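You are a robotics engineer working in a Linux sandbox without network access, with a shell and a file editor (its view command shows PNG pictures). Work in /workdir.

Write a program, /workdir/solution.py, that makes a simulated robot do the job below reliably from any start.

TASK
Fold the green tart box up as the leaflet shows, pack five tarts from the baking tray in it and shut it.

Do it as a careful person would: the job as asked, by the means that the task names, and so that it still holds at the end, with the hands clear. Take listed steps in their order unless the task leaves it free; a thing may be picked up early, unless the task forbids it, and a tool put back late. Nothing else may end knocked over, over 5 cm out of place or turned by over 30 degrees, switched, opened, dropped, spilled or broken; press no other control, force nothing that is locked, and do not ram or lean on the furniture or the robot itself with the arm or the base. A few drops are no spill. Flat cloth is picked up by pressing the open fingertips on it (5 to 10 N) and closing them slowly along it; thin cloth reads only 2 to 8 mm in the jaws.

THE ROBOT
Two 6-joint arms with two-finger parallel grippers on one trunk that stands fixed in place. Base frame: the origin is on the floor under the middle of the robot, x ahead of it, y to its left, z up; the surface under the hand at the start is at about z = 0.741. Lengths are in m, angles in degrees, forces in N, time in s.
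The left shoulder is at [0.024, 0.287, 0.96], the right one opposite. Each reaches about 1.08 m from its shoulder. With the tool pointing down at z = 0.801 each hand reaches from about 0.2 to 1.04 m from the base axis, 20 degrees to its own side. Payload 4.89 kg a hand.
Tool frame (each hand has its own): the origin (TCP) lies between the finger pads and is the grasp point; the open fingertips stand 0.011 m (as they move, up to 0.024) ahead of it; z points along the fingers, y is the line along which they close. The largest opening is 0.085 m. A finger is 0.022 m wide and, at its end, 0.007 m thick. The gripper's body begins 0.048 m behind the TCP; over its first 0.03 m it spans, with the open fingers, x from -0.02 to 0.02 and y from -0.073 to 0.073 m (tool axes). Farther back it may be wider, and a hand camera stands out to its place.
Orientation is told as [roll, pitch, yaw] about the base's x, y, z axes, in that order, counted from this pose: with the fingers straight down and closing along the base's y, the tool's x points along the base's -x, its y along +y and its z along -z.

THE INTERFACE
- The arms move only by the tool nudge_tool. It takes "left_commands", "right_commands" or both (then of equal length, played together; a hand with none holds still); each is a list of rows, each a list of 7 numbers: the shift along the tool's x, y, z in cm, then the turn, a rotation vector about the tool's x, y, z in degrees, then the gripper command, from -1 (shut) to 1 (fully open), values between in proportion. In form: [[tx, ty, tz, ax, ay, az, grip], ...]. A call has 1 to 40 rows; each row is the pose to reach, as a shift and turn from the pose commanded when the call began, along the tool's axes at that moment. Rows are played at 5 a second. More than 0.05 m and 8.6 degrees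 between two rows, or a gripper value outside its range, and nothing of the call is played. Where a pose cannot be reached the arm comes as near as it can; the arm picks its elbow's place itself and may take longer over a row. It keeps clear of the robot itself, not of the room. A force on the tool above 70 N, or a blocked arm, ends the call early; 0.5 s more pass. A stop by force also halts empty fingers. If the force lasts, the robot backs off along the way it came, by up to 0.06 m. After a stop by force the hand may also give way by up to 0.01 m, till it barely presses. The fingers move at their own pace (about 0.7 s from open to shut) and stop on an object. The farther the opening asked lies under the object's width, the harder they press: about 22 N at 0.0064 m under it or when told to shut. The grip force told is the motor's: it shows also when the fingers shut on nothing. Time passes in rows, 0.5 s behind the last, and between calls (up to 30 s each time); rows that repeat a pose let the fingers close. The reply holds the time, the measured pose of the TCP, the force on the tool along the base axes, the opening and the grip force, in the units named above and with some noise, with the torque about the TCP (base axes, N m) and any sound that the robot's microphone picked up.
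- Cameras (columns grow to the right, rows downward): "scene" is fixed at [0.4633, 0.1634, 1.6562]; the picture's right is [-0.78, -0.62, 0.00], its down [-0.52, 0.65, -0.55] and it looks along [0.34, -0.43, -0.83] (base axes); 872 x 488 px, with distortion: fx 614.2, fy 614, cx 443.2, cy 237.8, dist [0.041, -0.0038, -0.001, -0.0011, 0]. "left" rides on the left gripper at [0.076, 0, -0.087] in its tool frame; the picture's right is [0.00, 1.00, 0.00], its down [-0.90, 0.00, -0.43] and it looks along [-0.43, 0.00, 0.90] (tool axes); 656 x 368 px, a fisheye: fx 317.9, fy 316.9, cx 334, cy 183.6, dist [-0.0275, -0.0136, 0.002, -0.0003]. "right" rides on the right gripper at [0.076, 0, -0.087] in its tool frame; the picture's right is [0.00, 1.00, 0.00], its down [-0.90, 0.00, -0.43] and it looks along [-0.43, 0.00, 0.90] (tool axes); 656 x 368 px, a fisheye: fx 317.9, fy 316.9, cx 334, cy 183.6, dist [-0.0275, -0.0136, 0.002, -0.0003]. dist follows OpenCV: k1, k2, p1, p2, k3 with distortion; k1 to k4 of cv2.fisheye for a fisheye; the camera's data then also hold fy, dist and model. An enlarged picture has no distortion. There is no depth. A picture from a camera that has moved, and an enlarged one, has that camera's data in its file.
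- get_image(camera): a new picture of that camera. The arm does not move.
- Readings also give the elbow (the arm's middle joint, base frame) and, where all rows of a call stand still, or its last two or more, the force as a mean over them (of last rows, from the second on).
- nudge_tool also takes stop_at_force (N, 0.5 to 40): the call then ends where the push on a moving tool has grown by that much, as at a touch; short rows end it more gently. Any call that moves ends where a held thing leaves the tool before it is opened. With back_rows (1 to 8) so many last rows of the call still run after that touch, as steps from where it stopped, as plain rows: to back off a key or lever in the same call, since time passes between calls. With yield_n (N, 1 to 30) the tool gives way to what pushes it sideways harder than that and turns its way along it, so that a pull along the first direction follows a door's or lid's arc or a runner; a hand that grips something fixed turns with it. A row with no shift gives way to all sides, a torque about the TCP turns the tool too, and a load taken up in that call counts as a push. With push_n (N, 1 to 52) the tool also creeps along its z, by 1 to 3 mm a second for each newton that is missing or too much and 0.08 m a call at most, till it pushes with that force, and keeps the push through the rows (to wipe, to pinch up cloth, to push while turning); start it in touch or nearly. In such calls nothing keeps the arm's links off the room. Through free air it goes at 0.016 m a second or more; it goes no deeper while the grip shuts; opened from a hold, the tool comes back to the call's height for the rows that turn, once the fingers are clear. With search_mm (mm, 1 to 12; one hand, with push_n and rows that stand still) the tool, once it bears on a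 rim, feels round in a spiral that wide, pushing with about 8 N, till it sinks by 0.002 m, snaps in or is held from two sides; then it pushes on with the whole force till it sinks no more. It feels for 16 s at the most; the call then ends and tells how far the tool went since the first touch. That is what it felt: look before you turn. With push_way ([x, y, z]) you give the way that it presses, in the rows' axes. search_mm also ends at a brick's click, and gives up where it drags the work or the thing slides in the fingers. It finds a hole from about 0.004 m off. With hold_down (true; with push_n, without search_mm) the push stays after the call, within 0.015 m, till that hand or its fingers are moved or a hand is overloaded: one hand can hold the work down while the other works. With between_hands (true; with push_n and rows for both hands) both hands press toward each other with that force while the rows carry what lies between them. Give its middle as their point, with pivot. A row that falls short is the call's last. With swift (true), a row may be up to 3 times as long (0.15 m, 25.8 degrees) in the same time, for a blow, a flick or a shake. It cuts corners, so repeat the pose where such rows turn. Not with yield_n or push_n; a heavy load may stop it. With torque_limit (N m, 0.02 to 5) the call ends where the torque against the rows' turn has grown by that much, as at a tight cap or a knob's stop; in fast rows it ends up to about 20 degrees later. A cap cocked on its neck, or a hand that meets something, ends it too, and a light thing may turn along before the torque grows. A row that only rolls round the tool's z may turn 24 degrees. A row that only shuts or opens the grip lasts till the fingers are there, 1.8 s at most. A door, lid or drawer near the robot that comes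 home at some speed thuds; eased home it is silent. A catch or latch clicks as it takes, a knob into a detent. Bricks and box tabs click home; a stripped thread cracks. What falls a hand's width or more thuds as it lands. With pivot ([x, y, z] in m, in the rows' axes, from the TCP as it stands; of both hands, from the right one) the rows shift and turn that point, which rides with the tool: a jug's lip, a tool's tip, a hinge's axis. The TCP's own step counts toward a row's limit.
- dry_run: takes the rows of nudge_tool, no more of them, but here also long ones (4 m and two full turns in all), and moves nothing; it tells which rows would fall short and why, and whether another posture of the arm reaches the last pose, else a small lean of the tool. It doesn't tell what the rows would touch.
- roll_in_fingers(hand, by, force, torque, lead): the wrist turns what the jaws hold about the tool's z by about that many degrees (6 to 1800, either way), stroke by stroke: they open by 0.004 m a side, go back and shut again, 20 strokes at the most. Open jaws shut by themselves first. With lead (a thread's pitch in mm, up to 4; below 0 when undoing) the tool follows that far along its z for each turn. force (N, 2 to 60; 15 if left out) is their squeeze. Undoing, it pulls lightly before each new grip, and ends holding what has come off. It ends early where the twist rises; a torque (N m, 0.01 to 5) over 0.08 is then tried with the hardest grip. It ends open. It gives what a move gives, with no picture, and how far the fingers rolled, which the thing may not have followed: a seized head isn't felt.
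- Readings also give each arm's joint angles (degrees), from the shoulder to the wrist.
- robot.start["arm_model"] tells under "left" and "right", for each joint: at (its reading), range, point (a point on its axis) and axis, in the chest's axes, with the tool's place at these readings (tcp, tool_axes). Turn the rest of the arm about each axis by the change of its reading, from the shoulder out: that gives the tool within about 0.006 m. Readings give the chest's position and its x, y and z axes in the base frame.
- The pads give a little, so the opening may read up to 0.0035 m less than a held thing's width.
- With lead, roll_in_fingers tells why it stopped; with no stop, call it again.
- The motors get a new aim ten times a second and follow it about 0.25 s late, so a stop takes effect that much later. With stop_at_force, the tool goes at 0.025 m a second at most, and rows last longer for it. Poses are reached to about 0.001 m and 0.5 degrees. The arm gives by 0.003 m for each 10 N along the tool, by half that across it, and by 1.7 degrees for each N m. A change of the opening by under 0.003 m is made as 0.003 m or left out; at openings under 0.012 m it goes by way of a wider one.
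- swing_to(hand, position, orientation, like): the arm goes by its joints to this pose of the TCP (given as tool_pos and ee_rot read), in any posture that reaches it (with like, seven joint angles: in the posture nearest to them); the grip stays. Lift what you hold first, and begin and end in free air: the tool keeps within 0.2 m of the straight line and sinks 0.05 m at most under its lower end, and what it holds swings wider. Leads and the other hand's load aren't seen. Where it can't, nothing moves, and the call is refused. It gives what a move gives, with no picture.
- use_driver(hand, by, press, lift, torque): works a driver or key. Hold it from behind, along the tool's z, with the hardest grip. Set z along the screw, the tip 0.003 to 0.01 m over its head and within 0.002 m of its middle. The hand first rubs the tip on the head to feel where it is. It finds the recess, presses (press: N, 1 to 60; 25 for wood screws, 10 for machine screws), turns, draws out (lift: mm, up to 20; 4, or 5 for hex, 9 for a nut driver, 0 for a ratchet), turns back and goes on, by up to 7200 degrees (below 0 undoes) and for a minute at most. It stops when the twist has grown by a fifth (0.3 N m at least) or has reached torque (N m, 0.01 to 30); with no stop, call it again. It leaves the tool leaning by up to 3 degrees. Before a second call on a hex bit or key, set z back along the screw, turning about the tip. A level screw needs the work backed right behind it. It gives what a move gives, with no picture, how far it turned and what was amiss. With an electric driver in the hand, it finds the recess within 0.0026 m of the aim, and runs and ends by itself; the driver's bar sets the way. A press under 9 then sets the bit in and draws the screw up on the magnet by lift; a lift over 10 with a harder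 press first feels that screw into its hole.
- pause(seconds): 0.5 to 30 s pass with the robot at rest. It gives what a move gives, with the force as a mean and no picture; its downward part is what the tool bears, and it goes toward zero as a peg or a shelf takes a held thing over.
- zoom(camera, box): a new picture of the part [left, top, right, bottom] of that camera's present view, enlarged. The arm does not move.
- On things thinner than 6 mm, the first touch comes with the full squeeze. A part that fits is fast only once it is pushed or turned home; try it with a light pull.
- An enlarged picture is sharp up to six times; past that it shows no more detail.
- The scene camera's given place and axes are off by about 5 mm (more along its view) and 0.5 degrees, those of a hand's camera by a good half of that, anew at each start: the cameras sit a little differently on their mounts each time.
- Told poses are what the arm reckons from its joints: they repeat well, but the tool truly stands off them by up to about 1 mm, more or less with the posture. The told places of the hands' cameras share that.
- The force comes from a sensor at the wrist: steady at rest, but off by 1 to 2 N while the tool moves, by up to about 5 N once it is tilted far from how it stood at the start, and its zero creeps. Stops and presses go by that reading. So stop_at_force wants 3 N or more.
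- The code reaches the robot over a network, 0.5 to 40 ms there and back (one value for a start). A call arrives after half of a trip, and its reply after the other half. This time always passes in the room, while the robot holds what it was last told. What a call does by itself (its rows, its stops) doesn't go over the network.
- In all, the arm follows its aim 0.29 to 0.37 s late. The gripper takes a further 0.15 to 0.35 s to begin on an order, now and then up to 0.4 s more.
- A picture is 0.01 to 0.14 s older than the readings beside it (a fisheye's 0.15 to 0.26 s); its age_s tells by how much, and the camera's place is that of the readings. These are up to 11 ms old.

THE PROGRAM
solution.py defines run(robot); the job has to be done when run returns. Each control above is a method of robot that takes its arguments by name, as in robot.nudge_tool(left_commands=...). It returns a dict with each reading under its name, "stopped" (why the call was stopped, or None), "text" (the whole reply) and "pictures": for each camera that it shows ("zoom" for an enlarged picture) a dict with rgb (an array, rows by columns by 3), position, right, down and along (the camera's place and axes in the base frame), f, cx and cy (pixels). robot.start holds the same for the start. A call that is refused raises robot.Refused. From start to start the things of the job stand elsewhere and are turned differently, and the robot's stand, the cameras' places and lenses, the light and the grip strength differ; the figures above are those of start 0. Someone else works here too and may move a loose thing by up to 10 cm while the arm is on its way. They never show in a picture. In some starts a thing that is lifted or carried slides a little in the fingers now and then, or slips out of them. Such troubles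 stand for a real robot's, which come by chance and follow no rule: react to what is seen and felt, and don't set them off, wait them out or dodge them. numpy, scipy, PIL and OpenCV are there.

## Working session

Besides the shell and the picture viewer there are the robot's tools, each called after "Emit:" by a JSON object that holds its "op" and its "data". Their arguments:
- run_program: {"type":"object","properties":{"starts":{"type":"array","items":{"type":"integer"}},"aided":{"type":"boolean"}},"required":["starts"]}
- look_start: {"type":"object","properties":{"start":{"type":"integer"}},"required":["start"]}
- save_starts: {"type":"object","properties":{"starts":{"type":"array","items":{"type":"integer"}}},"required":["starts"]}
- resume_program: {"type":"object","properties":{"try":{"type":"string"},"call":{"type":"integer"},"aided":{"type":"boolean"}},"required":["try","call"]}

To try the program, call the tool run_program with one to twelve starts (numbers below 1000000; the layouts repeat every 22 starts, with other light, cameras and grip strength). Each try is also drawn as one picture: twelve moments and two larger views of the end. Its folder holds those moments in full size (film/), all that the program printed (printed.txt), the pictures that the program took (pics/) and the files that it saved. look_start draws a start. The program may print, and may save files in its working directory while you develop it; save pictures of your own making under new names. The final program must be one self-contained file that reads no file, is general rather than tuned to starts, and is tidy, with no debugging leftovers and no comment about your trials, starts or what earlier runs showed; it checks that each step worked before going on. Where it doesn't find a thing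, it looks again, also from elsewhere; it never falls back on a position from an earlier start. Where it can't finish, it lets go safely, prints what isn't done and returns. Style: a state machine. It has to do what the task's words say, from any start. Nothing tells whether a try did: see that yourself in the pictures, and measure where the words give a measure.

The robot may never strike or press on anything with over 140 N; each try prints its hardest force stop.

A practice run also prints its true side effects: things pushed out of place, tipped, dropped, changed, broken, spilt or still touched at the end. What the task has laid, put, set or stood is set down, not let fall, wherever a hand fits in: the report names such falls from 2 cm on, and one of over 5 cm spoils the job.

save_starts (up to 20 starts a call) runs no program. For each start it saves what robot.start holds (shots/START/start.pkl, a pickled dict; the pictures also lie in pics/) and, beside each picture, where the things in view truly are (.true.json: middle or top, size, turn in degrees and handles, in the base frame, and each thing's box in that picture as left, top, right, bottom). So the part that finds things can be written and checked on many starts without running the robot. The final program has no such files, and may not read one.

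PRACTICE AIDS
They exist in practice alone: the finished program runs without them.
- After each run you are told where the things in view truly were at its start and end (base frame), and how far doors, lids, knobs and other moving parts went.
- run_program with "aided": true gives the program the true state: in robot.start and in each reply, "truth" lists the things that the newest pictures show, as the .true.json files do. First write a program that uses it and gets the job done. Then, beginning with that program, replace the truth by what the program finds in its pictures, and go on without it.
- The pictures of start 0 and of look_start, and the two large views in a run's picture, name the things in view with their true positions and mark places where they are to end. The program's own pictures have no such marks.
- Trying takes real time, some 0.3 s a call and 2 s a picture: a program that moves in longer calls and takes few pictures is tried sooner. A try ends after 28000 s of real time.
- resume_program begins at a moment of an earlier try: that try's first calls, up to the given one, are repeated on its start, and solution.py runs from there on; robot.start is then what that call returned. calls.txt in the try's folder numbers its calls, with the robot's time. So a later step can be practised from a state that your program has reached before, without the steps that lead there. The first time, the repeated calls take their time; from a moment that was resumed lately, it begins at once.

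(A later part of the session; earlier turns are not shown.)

```bash
cd /workdir; ls; ls dev src 2>/dev/null
```

```text
dev
pics
runs
shots
solution.py
start0
dev:
base.py
cam.py
e.py
e_close.py
e_lid.py
e_upto_fw.py
mont.py
top.py
```

```bash
cd /workdir; cat dev/base.py
```

```text
import numpy as np, time, pickle, os
from scipy.spatial.transform import Rotation as Rot
import cv2
R0 = np.diag([-1., 1., -1.])
def rot_from(rpy): return Rot.from_euler('xyz', rpy, degrees=True).as_matrix() @ R0
def rpy_of(R): return Rot.from_matrix(R @ R0.T).as_euler('xyz', degrees=True)
def RV(axis, deg): 
    a=np.array(axis,float); return Rot.from_rotvec(a/np.linalg.norm(a)*np.radians(deg)).as_matrix()
np.set_printoptions(precision=4, suppress=True, linewidth=200)
class Rig:
    def __init__(s, robot):
        s.r = robot; s.last = robot.start; s.cmd = {}; s.grip = {}
        for h in ('left', 'right'):
            s.sync(h); s.grip[h] = float(np.clip(s.last[h+'_opening']/0.0425-1,-1,1))
    def meas(s, h): return np.array(s.last[h+'_tool_pos']), rot_from(s.last[h+'_ee_rot'])
    def sync(s, h): s.cmd[h] = s.meas(h)
    def force(s,h): return np.array(s.last[h+'_ft_force'])
    def go(s, h, way, step=0.04, turn=8, **kw):
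        p, R = s.cmd[h]; g = s.grip[h]; seq = []
        for w in way:
            q, Q = np.array(w[0], float), w[1]
            g1 = g if len(w) < 3 else w[2]
            rv = Rot.from_matrix(R.T @ Q).as_rotvec()
            n = max(1, int(np.ceil(max(np.linalg.norm(q-p)/step, np.degrees(np.linalg.norm(rv))/turn))))
            for i in range(1, n+1): seq.append((p+(q-p)*i/n, R @ Rot.from_rotvec(rv*i/n).as_matrix(), g+(g1-g)*i/n))
            p, R, g = q, Q, g1
        for k in range(0, len(seq), 40):
            p0, Q0 = s.cmd[h]; part = seq[k:k+40]
            rows = [[*map(float, Q0.T @ (p-p0)*100), *map(float, Rot.from_matrix(Q0.T @ R).as_rotvec(degrees=True)), float(g)] for p, R, g in part]
            s.last = s.r.nudge_tool(**{h+'_commands': rows}, **kw)
            s.cmd[h] = part[-1][:2]; s.grip[h] = part[-1][2]
            err=np.linalg.norm(s.meas(h)[0]-s.cmd[h][0])-0.0006*np.linalg.norm(s.force(h))
            if not s.last['stopped'] and 'push_n' not in kw and err>0.004:
                print('SHORT',h,s.r.n,np.round((s.meas(h)[0]-s.cmd[h][0])*1000),s.last[h+'_joint angles'],[l for l in s.last['text'].split('\n') if not l.startswith(('left','right','chest','clock'))]); s.sync(h)
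                if err>0.03: raise RuntimeError('short')
            if s.last['stopped'] or 'push_n' in kw:
                s.sync(h); 
                if s.last['stopped']:
                    if 'as was asked' not in s.last['stopped'] and 'held thing' not in s.last['stopped']: print('STOP', h, s.last['stopped']); raise RuntimeError('stop')
                    return s.last['stopped']
def U(v): v=np.array(v,float); return v/np.linalg.norm(v)
def frame(z,x=None,y=None):
    z=U(z)
    if x is not None: y=U(np.cross(z,x)); x=np.cross(y,z)
    else: x=U(np.cross(y,z)); y=np.cross(z,x)
    return np.stack([x,y,z],1)
AB={'right side':'RS','left side':'LS','right front ear':'RF','left front ear':'LF','right back ear':'RB','left back ear':'LB','front wall':'FW','wall top':'WT','inner wall':'IW','back wall':'BW','lid':'LID','right lid wing':'RW','left lid wing':'LW','lid flap':'FL'}
def angs(r): return {AB[t['name'][15:]]:t['now'] for t in r.get('truth',[]) if 'now' in t}
def boxof(r):
    for t in r.get('truth',[]):
        if t['name']=='green tart box': return t
def show(tag,g,r=None):
    r=r or g.last; b=boxof(r)
    print(tag,'t=%.0f'%g.last['clock'],' '.join(f'{k}{v:.0f}' for k,v in angs(r).items() if abs(v)>=0.5), b and (b['centre'],b['yaw'],b['tilt']),'FL',g.last['left_ft_force'],'FR',g.last['right_ft_force'], g.last.get('sound',''))
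def project(pic,P):
    d=np.asarray(P,float)-pic['position']
    x,y,z=d@pic['right'],d@pic['down'],d@pic['along']
    k=pic.get('dist'); 
    if pic.get('model')=='fisheye':
        r=np.hypot(x,y)+1e-12; t=np.arctan2(r,z); t2=t*t
        s=t*(1+t2*(k[0]+t2*(k[1]+t2*(k[2]+t2*k[3]))))/r; u,v=x*s,y*s
    else:
        z=np.maximum(z,1e-4);u,v=x/z,y/z
        if k is not None:
            r2=u*u+v*v; s=1+r2*(k[0]+r2*(k[1]+r2*k[4]))
            u,v=u*s+2*k[2]*u*v+k[3]*(r2+2*u*u), v*s+k[2]*(r2+2*v*v)+2*k[3]*u*v
    return np.stack([pic['f']*u+pic['cx'],pic.get('fy',pic['f'])*v+pic['cy']],-1)

def campose(g,cam):
    pic=dict(g.pics[cam])
    if cam!='scene':
        p,R=g.meas(cam); pic.update(position=p+R@[0.076,0,-0.087],right=R[:,1],down=R@[-0.9026,0,-0.4305],along=R@[-0.4305,0,0.9026])
    return pic
def zoomat(g,cam,P,half):
    if not hasattr(g,'pics'): g.pics=dict(g.r.start['pictures'])
    if cam not in g.pics: g.pics[cam]=g.r.get_image(camera=cam)['pictures'][cam]
    pic=campose(g,cam); u,v=project(pic,P); H,Wd=pic['rgb'].shape[:2]
    u=int(np.clip(u,half,Wd-half)); v=int(np.clip(v,half,H-half))
    return g.r.zoom(camera=cam,box=[u-half,v-half,u+half,v+half])
sin=lambda a: np.sin(np.radians(a)); cos=lambda a: np.cos(np.radians(a))
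PIV={'RS':(86.5,0),'LS':(-86.5,0),'FW':(0,-91.5),'BW':(0,91.5)}
def tipz(w): return -33.0+np.sqrt(57.15**2-(w/2-5.2)**2)   # finger tip z (mm) at opening w (mm)
class Dev(Rig):
    def __init__(s,robot,zt=None):
        Rig.__init__(s,robot); s.A={}; s.zt=zt; s.pics=dict(robot.start.get('pictures',{})); s.upd()
    def upd(s,r=None):
        r=r or s.last; b=boxof(r); s.A.update(angs(r))
        if b is None: print('no box'); return
        if s.zt is None: s.zt=b['centre'][2]-0.002
        P=[(0,0)];Q=[b['centre'][:2]]
        for t in r['truth']:
            k=AB.get(t['name'][15:])
            if k in PIV: P.append(PIV[k]);Q.append(t['pivot'][:2])
        P=np.array(P)/1000;Q=np.array(Q); yaw=b['yaw']
        if len(P)>3:
            a=(P-P.mean(0))@[1,1j];q=(Q-Q.mean(0))@[1,1j]; yaw=np.degrees(np.angle((q*a.conj()).sum()))
        s.yaw=yaw%360; s.Rb=RV([0,0,1],yaw); s.c=np.r_[Q.mean(0)-s.Rb[:2,:2]@P.mean(0),s.zt]
    def W(s,*p): return s.c+s.Rb@np.array(p,float)/1000
    def P(s,p,R,w=0,off=(0,0,0)):
        R=s.Rb@R; return (s.W(*p)-R@(np.array(off)+[0,0,tipz(max(w,0))])/1000,R,float(np.clip(w/42.5-1,-1,1)))
    def at(s,h,off=(0,0,0)):
        p,R=s.meas(h); return s.Rb.T@(p-s.c+R@(np.array(off)+[0,0,tipz(s.last[h+'_opening']*1000)])/1000)*1000
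    def rep(s,tag,h='right',off=(0,0,0),keys=None):
        s.A.update(angs(s.last)); b=boxof(s.last); a=angs(s.last)
        d='' if b is None else ' box%s %d t%d'%(np.round(s.Rb.T@(b['centre']-s.c)*1000).astype(int),(b['yaw']-s.yaw+180.5)%360//1-180,b['tilt'])
        snd=[v for k,v in s.last.items() if 'sound' in k or 'heard' in k]
        print(tag,'#%d'%s.r.n,'F',np.round(s.Rb.T@s.last.get(h+'_mean force',s.force(h)),1),'at',np.round(s.at(h,off),1),'w%.1f'%(s.last[h+'_opening']*1000),' '.join(f'{k}{v:.0f}' for k,v in sorted(a.items()) if (k in keys if keys else abs(v)>=1))+d,*snd)
    def hold(s,h,p,R,w=0,F=30,high=120):
        s.go(h,[s.P((p[0],p[1],high),R,w)]*2+[s.P((p[0],p[1],18),R,w)])
        s.go(h,[s.P((p[0],p[1],0),R,w)],stop_at_force=5,step=0.003)
        s.go(h,[s.cmd[h]]*4,push_n=F,push_way=list(map(float,s.cmd[h][1].T@[0,0,-1])),hold_down=True)
    def up(s,h,dz=0.12):
        p,R=s.cmd[h]
        for k in range(3):
            if not s.go(h,[(s.cmd[h][0]+[0,0,0.012],R),(p+[0,0,dz],R)],step=0.025): break
        s.sync(h)
class Count:
    def __init__(s,r,n=0): s._r=r; s.n=n; s.start=r.start; s.Refused=r.Refused
    def __getattr__(s,k):
        f=getattr(s._r,k)
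        def call(**kw):
            s.n+=1; return f(**kw)
        return call
def drag(g,xy,yaw):
    R=frame([0,0,-1],x=[1,0,0])
    g.go('right',[g.P((0,40,100),R,85),g.P((0,40,15),R,85)])
    g.go('right',[g.P((0,40,0),R,85)],stop_at_force=5,step=0.003)
    z=g.at('right')[2]
    g.c[:2]=xy; g.Rb=RV([0,0,1],yaw); g.yaw=yaw
    g.go('right',[g.cmd['right']]*6+[g.P((0,40,z),R,85)],push_n=10,step=0.01,turn=3); g.rep('drag')
    g.up('right'); g.upd()

def fingers(w):
    P=[]
    for x,y,z0,z1 in ((11,6.5,0,37.5),(8.5,12.3,6.5,37.5),(14,14,37.5,60)):
        for z in np.arange(z0,z1,1.5):
            for a in np.linspace(-1,1,7):
                for s in (-1,1): P+= [(a*x,s*(y+w/2),-z),(s*x,a*(y+w/2),-z)]
    return np.array(P)
def against(H,e,t,n,r,u,L,span,R,w=0):
    p=H+r*e+u*t; Q=fingers(w)@R.T+p-H
    ok=(Q@e<L)&(Q@t>span[0])&(Q@t<span[1])
    return p-n*((Q[ok]@n).max()+1.5)
V=frame([0,0,-1],x=[0,1,0]); VX=frame([0,0,-1],x=[1,0,0])
def flapup(g,H,e,L,top,key,h='right',R=None,rest=0):
    """H hinge point (box mm), e outward unit dir, L length"""
    e=np.array([*e,0.]); H=np.array([*H,0.])
    if R is None: R=V if abs(e[0])>0.5 else VX
    off=R.T@(-e); off[2]=0; off=tuple(off/np.linalg.norm(off)*6.5); K=(key,)
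    T=lambda x,z: g.P(H+x*e+[0,0,z],R,0,off)
    for att in range(3):
        g.go(h,[T(L+5,70)]*2+[T(L+5,7)])
        st=g.go(h,[T(L+5,-3)]*2,step=0.001,stop_at_force=3); z0=g.at(h,off)[2]; g.rep('table',h,off,K)
        if not st: z0=(-1.5,1.3,0)[att]
        g.go(h,[T(L+4,z0+0.3)]*2)
        g.go(h,[T(L-9,z0)],step=0.001,stop_at_force=4); g.rep('edge',h,off,K); x0=(g.at(h,off)-H)@e
        C=lambda a,r,dx=0,dz=0: T(x0-L+r*cos(a)+1.5*sin(a)+dx,max(z0+1+r*sin(a)-1.5*cos(a)+dz,z0+0.7 if dz else -9))
        g.go(h,[C(-1,L-3.5),C(-1,L-4.5)]+[C(a,L-min(6.5,4.5+a/5)) for a in range(3,46,5)]); g.rep('45',h,off,K)
        if np.linalg.norm(g.force(h))>4: break
    else: raise RuntimeError('no lift')
    g.go(h,[C(30,L-5),C(22,L-1),C(18,L+5),C(15,L+12),C(2,L+12)],step=0.008)
    g.go(h,[C(a,np.interp(a,[15,60],[L-4,L-1]),5.8,-14) for a in range(10,91,5)]); g.rep('90',h,off,K)
    def O(a):
        k=np.interp(a,[120,145],[1,0]); return C(a,L-8,5.8*k,-6.5*k)
    path=[O(a) for a in np.linspace(90,top,13)]
    g.go(h,path+path[-1:]*27); g.rep('over',h,off,K)
    g.go(h,[O(a) for a in np.linspace(top,65,9)]+[T(30,100)]); g.rep('rel',h,off,K)
def ear(g,sx,sy,top,h='right',R=V,a0=-55):
    s=g.A[('RS','LS')[sx<0]]
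    up=np.array([sx*cos(s),0,sin(s)]); inw=np.array([-sx*sin(s),0,cos(s)]); out=np.array([0,sy,0]); H=np.array([sx*86.5,sy*88.2,1.5])
    def T(a,dz=0): return g.P(against(H,cos(a)*out+sin(a)*inw,up,-sin(a)*out+cos(a)*inw,40,24,59,(3,49),R)+[0,0,dz],R)
    g.go(h,[T(a0,80),T(a0)])
    g.go(h,[T(a) for a in range(a0,91,9)]); g.rep('ear90',h)
    g.go(h,[T(a) for a in np.linspace(95,top,12)]+[T(top)]*2); g.rep('ear',h)
    g.go(h,[T(a) for a in np.linspace(top,70,8)]+[T(70,80)]); g.rep('rel',h)
def reach(h,p,R):
    sg=1 if h=='left' else -1; d=p-0.242*R[:,2]-[0.06,0.42*sg,0.96]
    az=np.arctan2(d[1],d[0])+sg*np.arcsin(0.134/np.hypot(d[0],d[1])); u=np.array([np.cos(az),np.sin(az),0]); n=np.array([-u[1],u[0],0])
    d=d-0.1*U(np.cross(R[:,2],n)); return 0.817-np.hypot(d@u,d[2])
def go2(g,L,Rr,**kw):
    """row by row for both hands"""
    for k in range(0,len(L),40):
        a={}
        for h,part in (('left',L[k:k+40]),('right',Rr[k:k+40])):
            p0,Q0=g.cmd[h]
            a[h+'_commands']=[[*map(float, Q0.T @ (p-p0)*100), *map(float, Rot.from_matrix(Q0.T @ R).as_rotvec(degrees=True)), float(w)] for p, R, w in part]
            g.cmd[h]=part[-1][:2]; g.grip[h]=part[-1][2]
        g.last=g.r.nudge_tool(**a,**kw)
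        if g.last['stopped']: print('STOP2',g.last['stopped']); g.sync('left'); g.sync('right'); return g.last['stopped']
def airfold(g,h,H,out,t,Rf,top,key,r=30):
    inw=np.array([0,-1.,0]); H=np.array(H,float); out=np.array(out,float); t=np.array(t,float)
    def T(a,d=0,o=0):
        R=Rf(a); return g.P(against(H,cos(a)*out+sin(a)*inw,t,-sin(a)*out+cos(a)*inw,r,0,42.3,(-70,70),R)-d*R[:,2]+o*out,R)
    g.go(h,[T(-20,80),T(-20),T(-20)]); g.rep('0',h,keys=key)
    g.go(h,[T(a) for a in np.linspace(-10,90,12)]); g.rep('90',h,keys=key)
    g.go(h,[T(a) for a in np.linspace(98,top,12)]+[T(top)]*26); g.rep('top',h,keys=key)
    g.go(h,[T(a) for a in np.linspace(top,75,10)]+[T(75,80)]); g.rep('rel',h,keys=key)
def lidframe(g,h='right'):
    p,R=g.cmd[h]; x=R[:,0]; g.yaw=np.degrees(np.arctan2(x[1],x[0])); g.Rb=RV([0,0,1],g.yaw); g.c=np.r_[p[:2],g.zt]
```

```bash
cd /workdir; echo ---upto; cat dev/e_upto_fw.py; echo ---lid; cat dev/e_lid.py; echo ---close; cat dev/e_close.py
```

```text
---upto
def run(robot):
    g=Dev(Count(robot),0.7418)
    drag(g,(0.735,-0.21),183)
    RL=frame([0,sin(40),-cos(40)],x=[0,-1,0])
    g.go('right',[g.P((100,120,150),VX)])
    g.hold('left',(-30,-10),RL,50,F=35); g.upd()
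    flapup(g,(86.5,20),(1,0),51,162,'RS')
    g.go('right',[g.P((100,120,150),VX),g.P((-100,120,150),VX)]); g.up('left',0.04)
    g.hold('left',(30,-10),RL,50,F=35,high=40); g.upd()
    flapup(g,(-86.5,20),(-1,0),51,162,'LS')
    g.up('left',0.04); g.hold('left',(0,-60),RL,50,F=20,high=40); g.upd()
    ear(g,-1,1,155); ear(g,1,1,155)
    g.up('left'); 
    RE=frame([-0.3,0.3,-1],x=[1,-1,0]); g.go('left',[g.P((0,-170,150),RE)])
    RH=frame([0,-sin(35),-cos(35)],x=[0,1,0])
    g.hold('right',(0,45),RH,0,F=20); g.upd()
    ear(g,-1,-1,155,'left',RE); ear(g,1,-1,155,'left',RE)
    RF=frame([0,sin(40),-cos(40)],x=[0,1,0])
    g.up('right',0.09)
    g.go('left',[g.P((45,-230,150),VX),g.P((45,-230,120),RF)]); g.rep('L','left')
    RG=frame([0,-sin(20),-cos(20)],x=[0,1,0])
    g.go('right',[g.P((88,20,90),RG,50),g.P((88,20,20),RG,50),g.P((86.5,20,20),RG,20),g.P((86.5,20,20),RG,0),g.P((86.5,20,20),RG,0)]); g.rep('grip')
    g.go('right',[g.P((86.5-4,20,60),RG,0)],step=0.01); g.rep('lift')
    g.go('left',[g.P((45,-230,2),RF,0,(-11,0,0)),g.P((45,-203,2),RF,0,(-11,0,0))]); g.rep('under','left',(11,0,0))
    g.go('right',[g.P((86.5,20,30),RG,0),g.P((90,20,30),RG,50),g.P((90,20,30),RG,50)],step=0.01); g.rep('down')
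    g.up('right',0.06); g.upd()
    g.hold('right',(0,30),RH,40,F=25,high=90); g.rep('held'); g.upd()
    def C(a,r,R=RF): return g.P((45,-91.5-r*cos(a)-1.5*sin(a),1.5+r*sin(a)-1.5*cos(a)),R,0,(11,0,0))
    g.go('left',[C(a,r) for a,r in ((20,92),(35,80),(50,65),(70,44),(85,40),(90,40))],step=0.008); g.rep('fw','left',(11,0,0))
    g.go('left',[C(60,60),C(30,80),g.P((45,-220,60),RF),g.P((0,-220,80),VX)]); g.rep('rel','left')
---lid
def run(robot):
    g=Dev(Count(robot,116),0.7418); K=('BW','LID','FL','RW','LW')
    g.up('right',0.1); g.go('right',[g.P((0,200,250),VX)]); g.upd()
    l=np.array([0,cos(30),sin(30)]); O=np.array([0,-93,0]); RR=frame(-l,x=[1,0,0]); n=np.array([0,-sin(30),cos(30)])
    g.go('right',[g.P(O+500*l,RR,60)])
    RG=frame([-sin(20),0,-cos(20)],x=[1,0,0])
    def G(p,w,z=25):
        Q=RV([1,0,0],p); return g.P(O+Q@([0,-88.2,z]-O),Q@RG,w)
    g.go('left',[G(0,40,100),G(0,40),G(0,0),G(0,0)])
    g.go('left',[G(p,0) for p in range(0,31,3)])
    g.go('right',[g.P(O+393*l-5*n,RR,60),g.P(O+393*l,RR,0),g.P(O+393*l,RR,0)],step=0.02); g.rep('rgrip',keys=K)
    def LID(p,b,a,s=157.5,w=0,f=0):
        Q=RV([1,0,0],p); H=O+Q@([0,91.5+51*cos(b),1.5+51*sin(b)]-O); a+=b+p; d=np.array([0,cos(a),sin(a)]); e=np.array([0,cos(a+f),sin(a+f)])
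        return g.P(H+173*d+(s-173)*e,frame(-e,x=[1,0,0]),w)
    go2(g,[G(30-a,0) for a in range(0,31,3)],[LID(30-a,0.3*a,0.8*a) for a in range(0,31,3)]); g.rep('33',keys=K)
    g.go('left',[G(0,40),G(0,40)]); g.up('left',0.08); g.rep('lrel','left',keys=K)
    RL=frame([0,sin(35),-cos(35)],x=[1,0,0])
    g.hold('left',(0,50),RL,0,F=30,high=105); g.rep('hold','left',keys=K)
    for a0,a1 in ((33,50),(50,70),(70,90),(90,105)):
        d=np.linalg.norm(g.cmd['right'][0]-LID(0,a0-20,20)[0])
        g.go('right',[LID(0,b-20,20) for b in np.linspace(a0,a1,8)]+[LID(0,a1-20,20)]*(20 if a1>100 else 4),push_n=10,push_way=[0,0,-1],hold_down=True); g.rep('up',keys=K); print(angs(g.r.get_image(camera='left')).get('BW'))
    g.go('right',[LID(0,80,22),LID(0,68,22),LID(0,68,22)]); g.rep('back',keys=K); g.sync('right'); g.go('right',[LID(0,68,22)]*2)
    g.up('left'); g.rep('lrel','left',keys=K)
    lidframe(g); z=g.at('right')[2]
    def RW(sx):
        def f(a):
            ph=np.interp(a,[0,160],[20,55]); return frame([-sx*cos(ph),sin(ph),-0.6],x=[0,0,-1])
        return f
    airfold(g,'left',(81.7,0,z-40),(1,0,0),(0,0,1),RW(1),172,K)
    g.go('left',[g.P((200,-250,220),RW(1)(160))])
    g.c[0]=0.78; g.yaw+=78; g.Rb=RV([0,0,1],g.yaw)
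    g.go('right',[g.P((0,0,z),VX)],turn=5); g.rep('yaw',keys=K)
    g.go('left',[g.P((-200,-100,220),RW(-1)(160))])
    airfold(g,'left',(-81.7,0,z-40),(-1,0,0),(0,0,1),RW(-1),172,K)
    g.go('left',[([0.6,0.1,1.0],R0)])
    g.c[:2]=(0.71,-0.26); g.yaw=180; g.Rb=RV([0,0,1],g.yaw)
    g.go('right',[g.P((0,0,z),VX)],turn=5); g.rep('yaw',keys=K)
    g.c=g.W(0,-110.6,0)
    g.go('right',[LID(0,68,22,w=10)]*2+[LID(0,68,22,183,10)]+[LID(0,68,22,183,0)]*2); g.rep('shallow',keys=K)
    for b,a,f in ((40,10,10),(15,20,30),(5,25,60),(0,25,90),(0,25,115)):
        g.go('right',[LID(0,b,a,183,0,f)]*2,step=0.02); g.rep('f%d'%f,keys=K)
    g.go('right',[LID(0,0,25,90+93,0,90),LID(0,5,25,183,0,60),LID(0,30,20,183,0,55),LID(0,50,20,183,0,55)],step=0.02); g.rep('back',keys=K)
    g.go('right',[LID(0,50,20,183,60,55)]*3); g.go('right',[LID(0,50,20,260,60,55)],step=0.02); g.rep('free',keys=K)
---close
def run(robot):
    g=Dev(Count(robot,161),0.7418); K=('BW','LID','FL','RW','LW','RB','LB')
    RT=lambda t: frame([0,sin(t),-cos(t)],x=[1,0,0])
    RS=frame([0,sin(40),-cos(40)],x=[0,-1,0]); o=(-11,0,0)
    g.go('right',[g.P((0,250,330),VX),g.P((0,340,200),RT(-50)),g.P((0,320,40),RT(-50))])
    g.go('left',[g.P((0,-110,100),RS),g.P((0,-110,35),RS),g.P((0,-94,38),RS,0,o)]); g.rep('stop','left',keys=K)
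    off=(0,6.5,0)
    def B(a,t,r=40): return g.P((0,91.5+r*cos(a)+1.5*sin(a),1.5+r*sin(a)-1.5*cos(a)),RT(t),0,off)
    g.go('right',[g.P((0,220,50),RT(-50)),g.P((0,140,12),RT(-50)),B(25,-50)],step=0.015); g.rep('under',keys=K)
    g.go('right',[B(a,np.interp(a,[15,92],[-50,-25])) for a in np.linspace(30,94,12)]+[B(94,-25)]*15); g.rep('bw',keys=K); print('    L',g.last['left_ft_force'])
    def C(t,dy=-1.5,dz=0): return g.P((0,93+dy,53+dz),RT(t),0,(0,12.3,-14))
    g.go('right',[C(t) for t in range(-10,34,4)]+[C(34)]*10); g.rep('t34',keys=K)
    S=lambda y,z: g.P((0,y,z),RS,0,o)
    g.go('left',[S(-115,38),S(-115,102)],step=0.02)
    for y,z in ((-95,102),(-85,98),(-78,94),(-74,92)):
        g.go('left',[S(y,z)]*3,step=0.004); g.rep('tuck','left',o,keys=K)
    for k0 in (0,0.5):
        ks=np.linspace(k0,k0+0.5,6)
        go2(g,[S(-74-7*k,92-30*k) for k in ks],[C(34+15*k) for k in ks]); g.rep('down','left',o,keys=K); print('    R',g.last['right_ft_force'])
    g.go('left',[S(-110,69),S(-200,120)],step=0.02); g.rep('away','left',o,keys=K)
    for t in (53,57):
        g.go('right',[C(t)]*3,turn=2); g.rep('t%d'%t,off=(0,12.3,-14),keys=K); print('    L',g.last['right_wrist_torque'])
        if np.linalg.norm(g.force('right'))>20: break
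    g.r.pause(seconds=5)
    for t,dy in ((45,-1),(30,-1),(10,15)):
        g.go('right',[C(t,dy,0)]*8,turn=3); g.rep('t%d'%t,off=(0,12.3,-14),keys=K)
    g.up('right'); g.last=g.r.pause(seconds=30); g.rep('end')
    g.r.get_image(camera='left'); g.r.get_image(camera='right'); zoomat(g,'scene',g.c,70)
```

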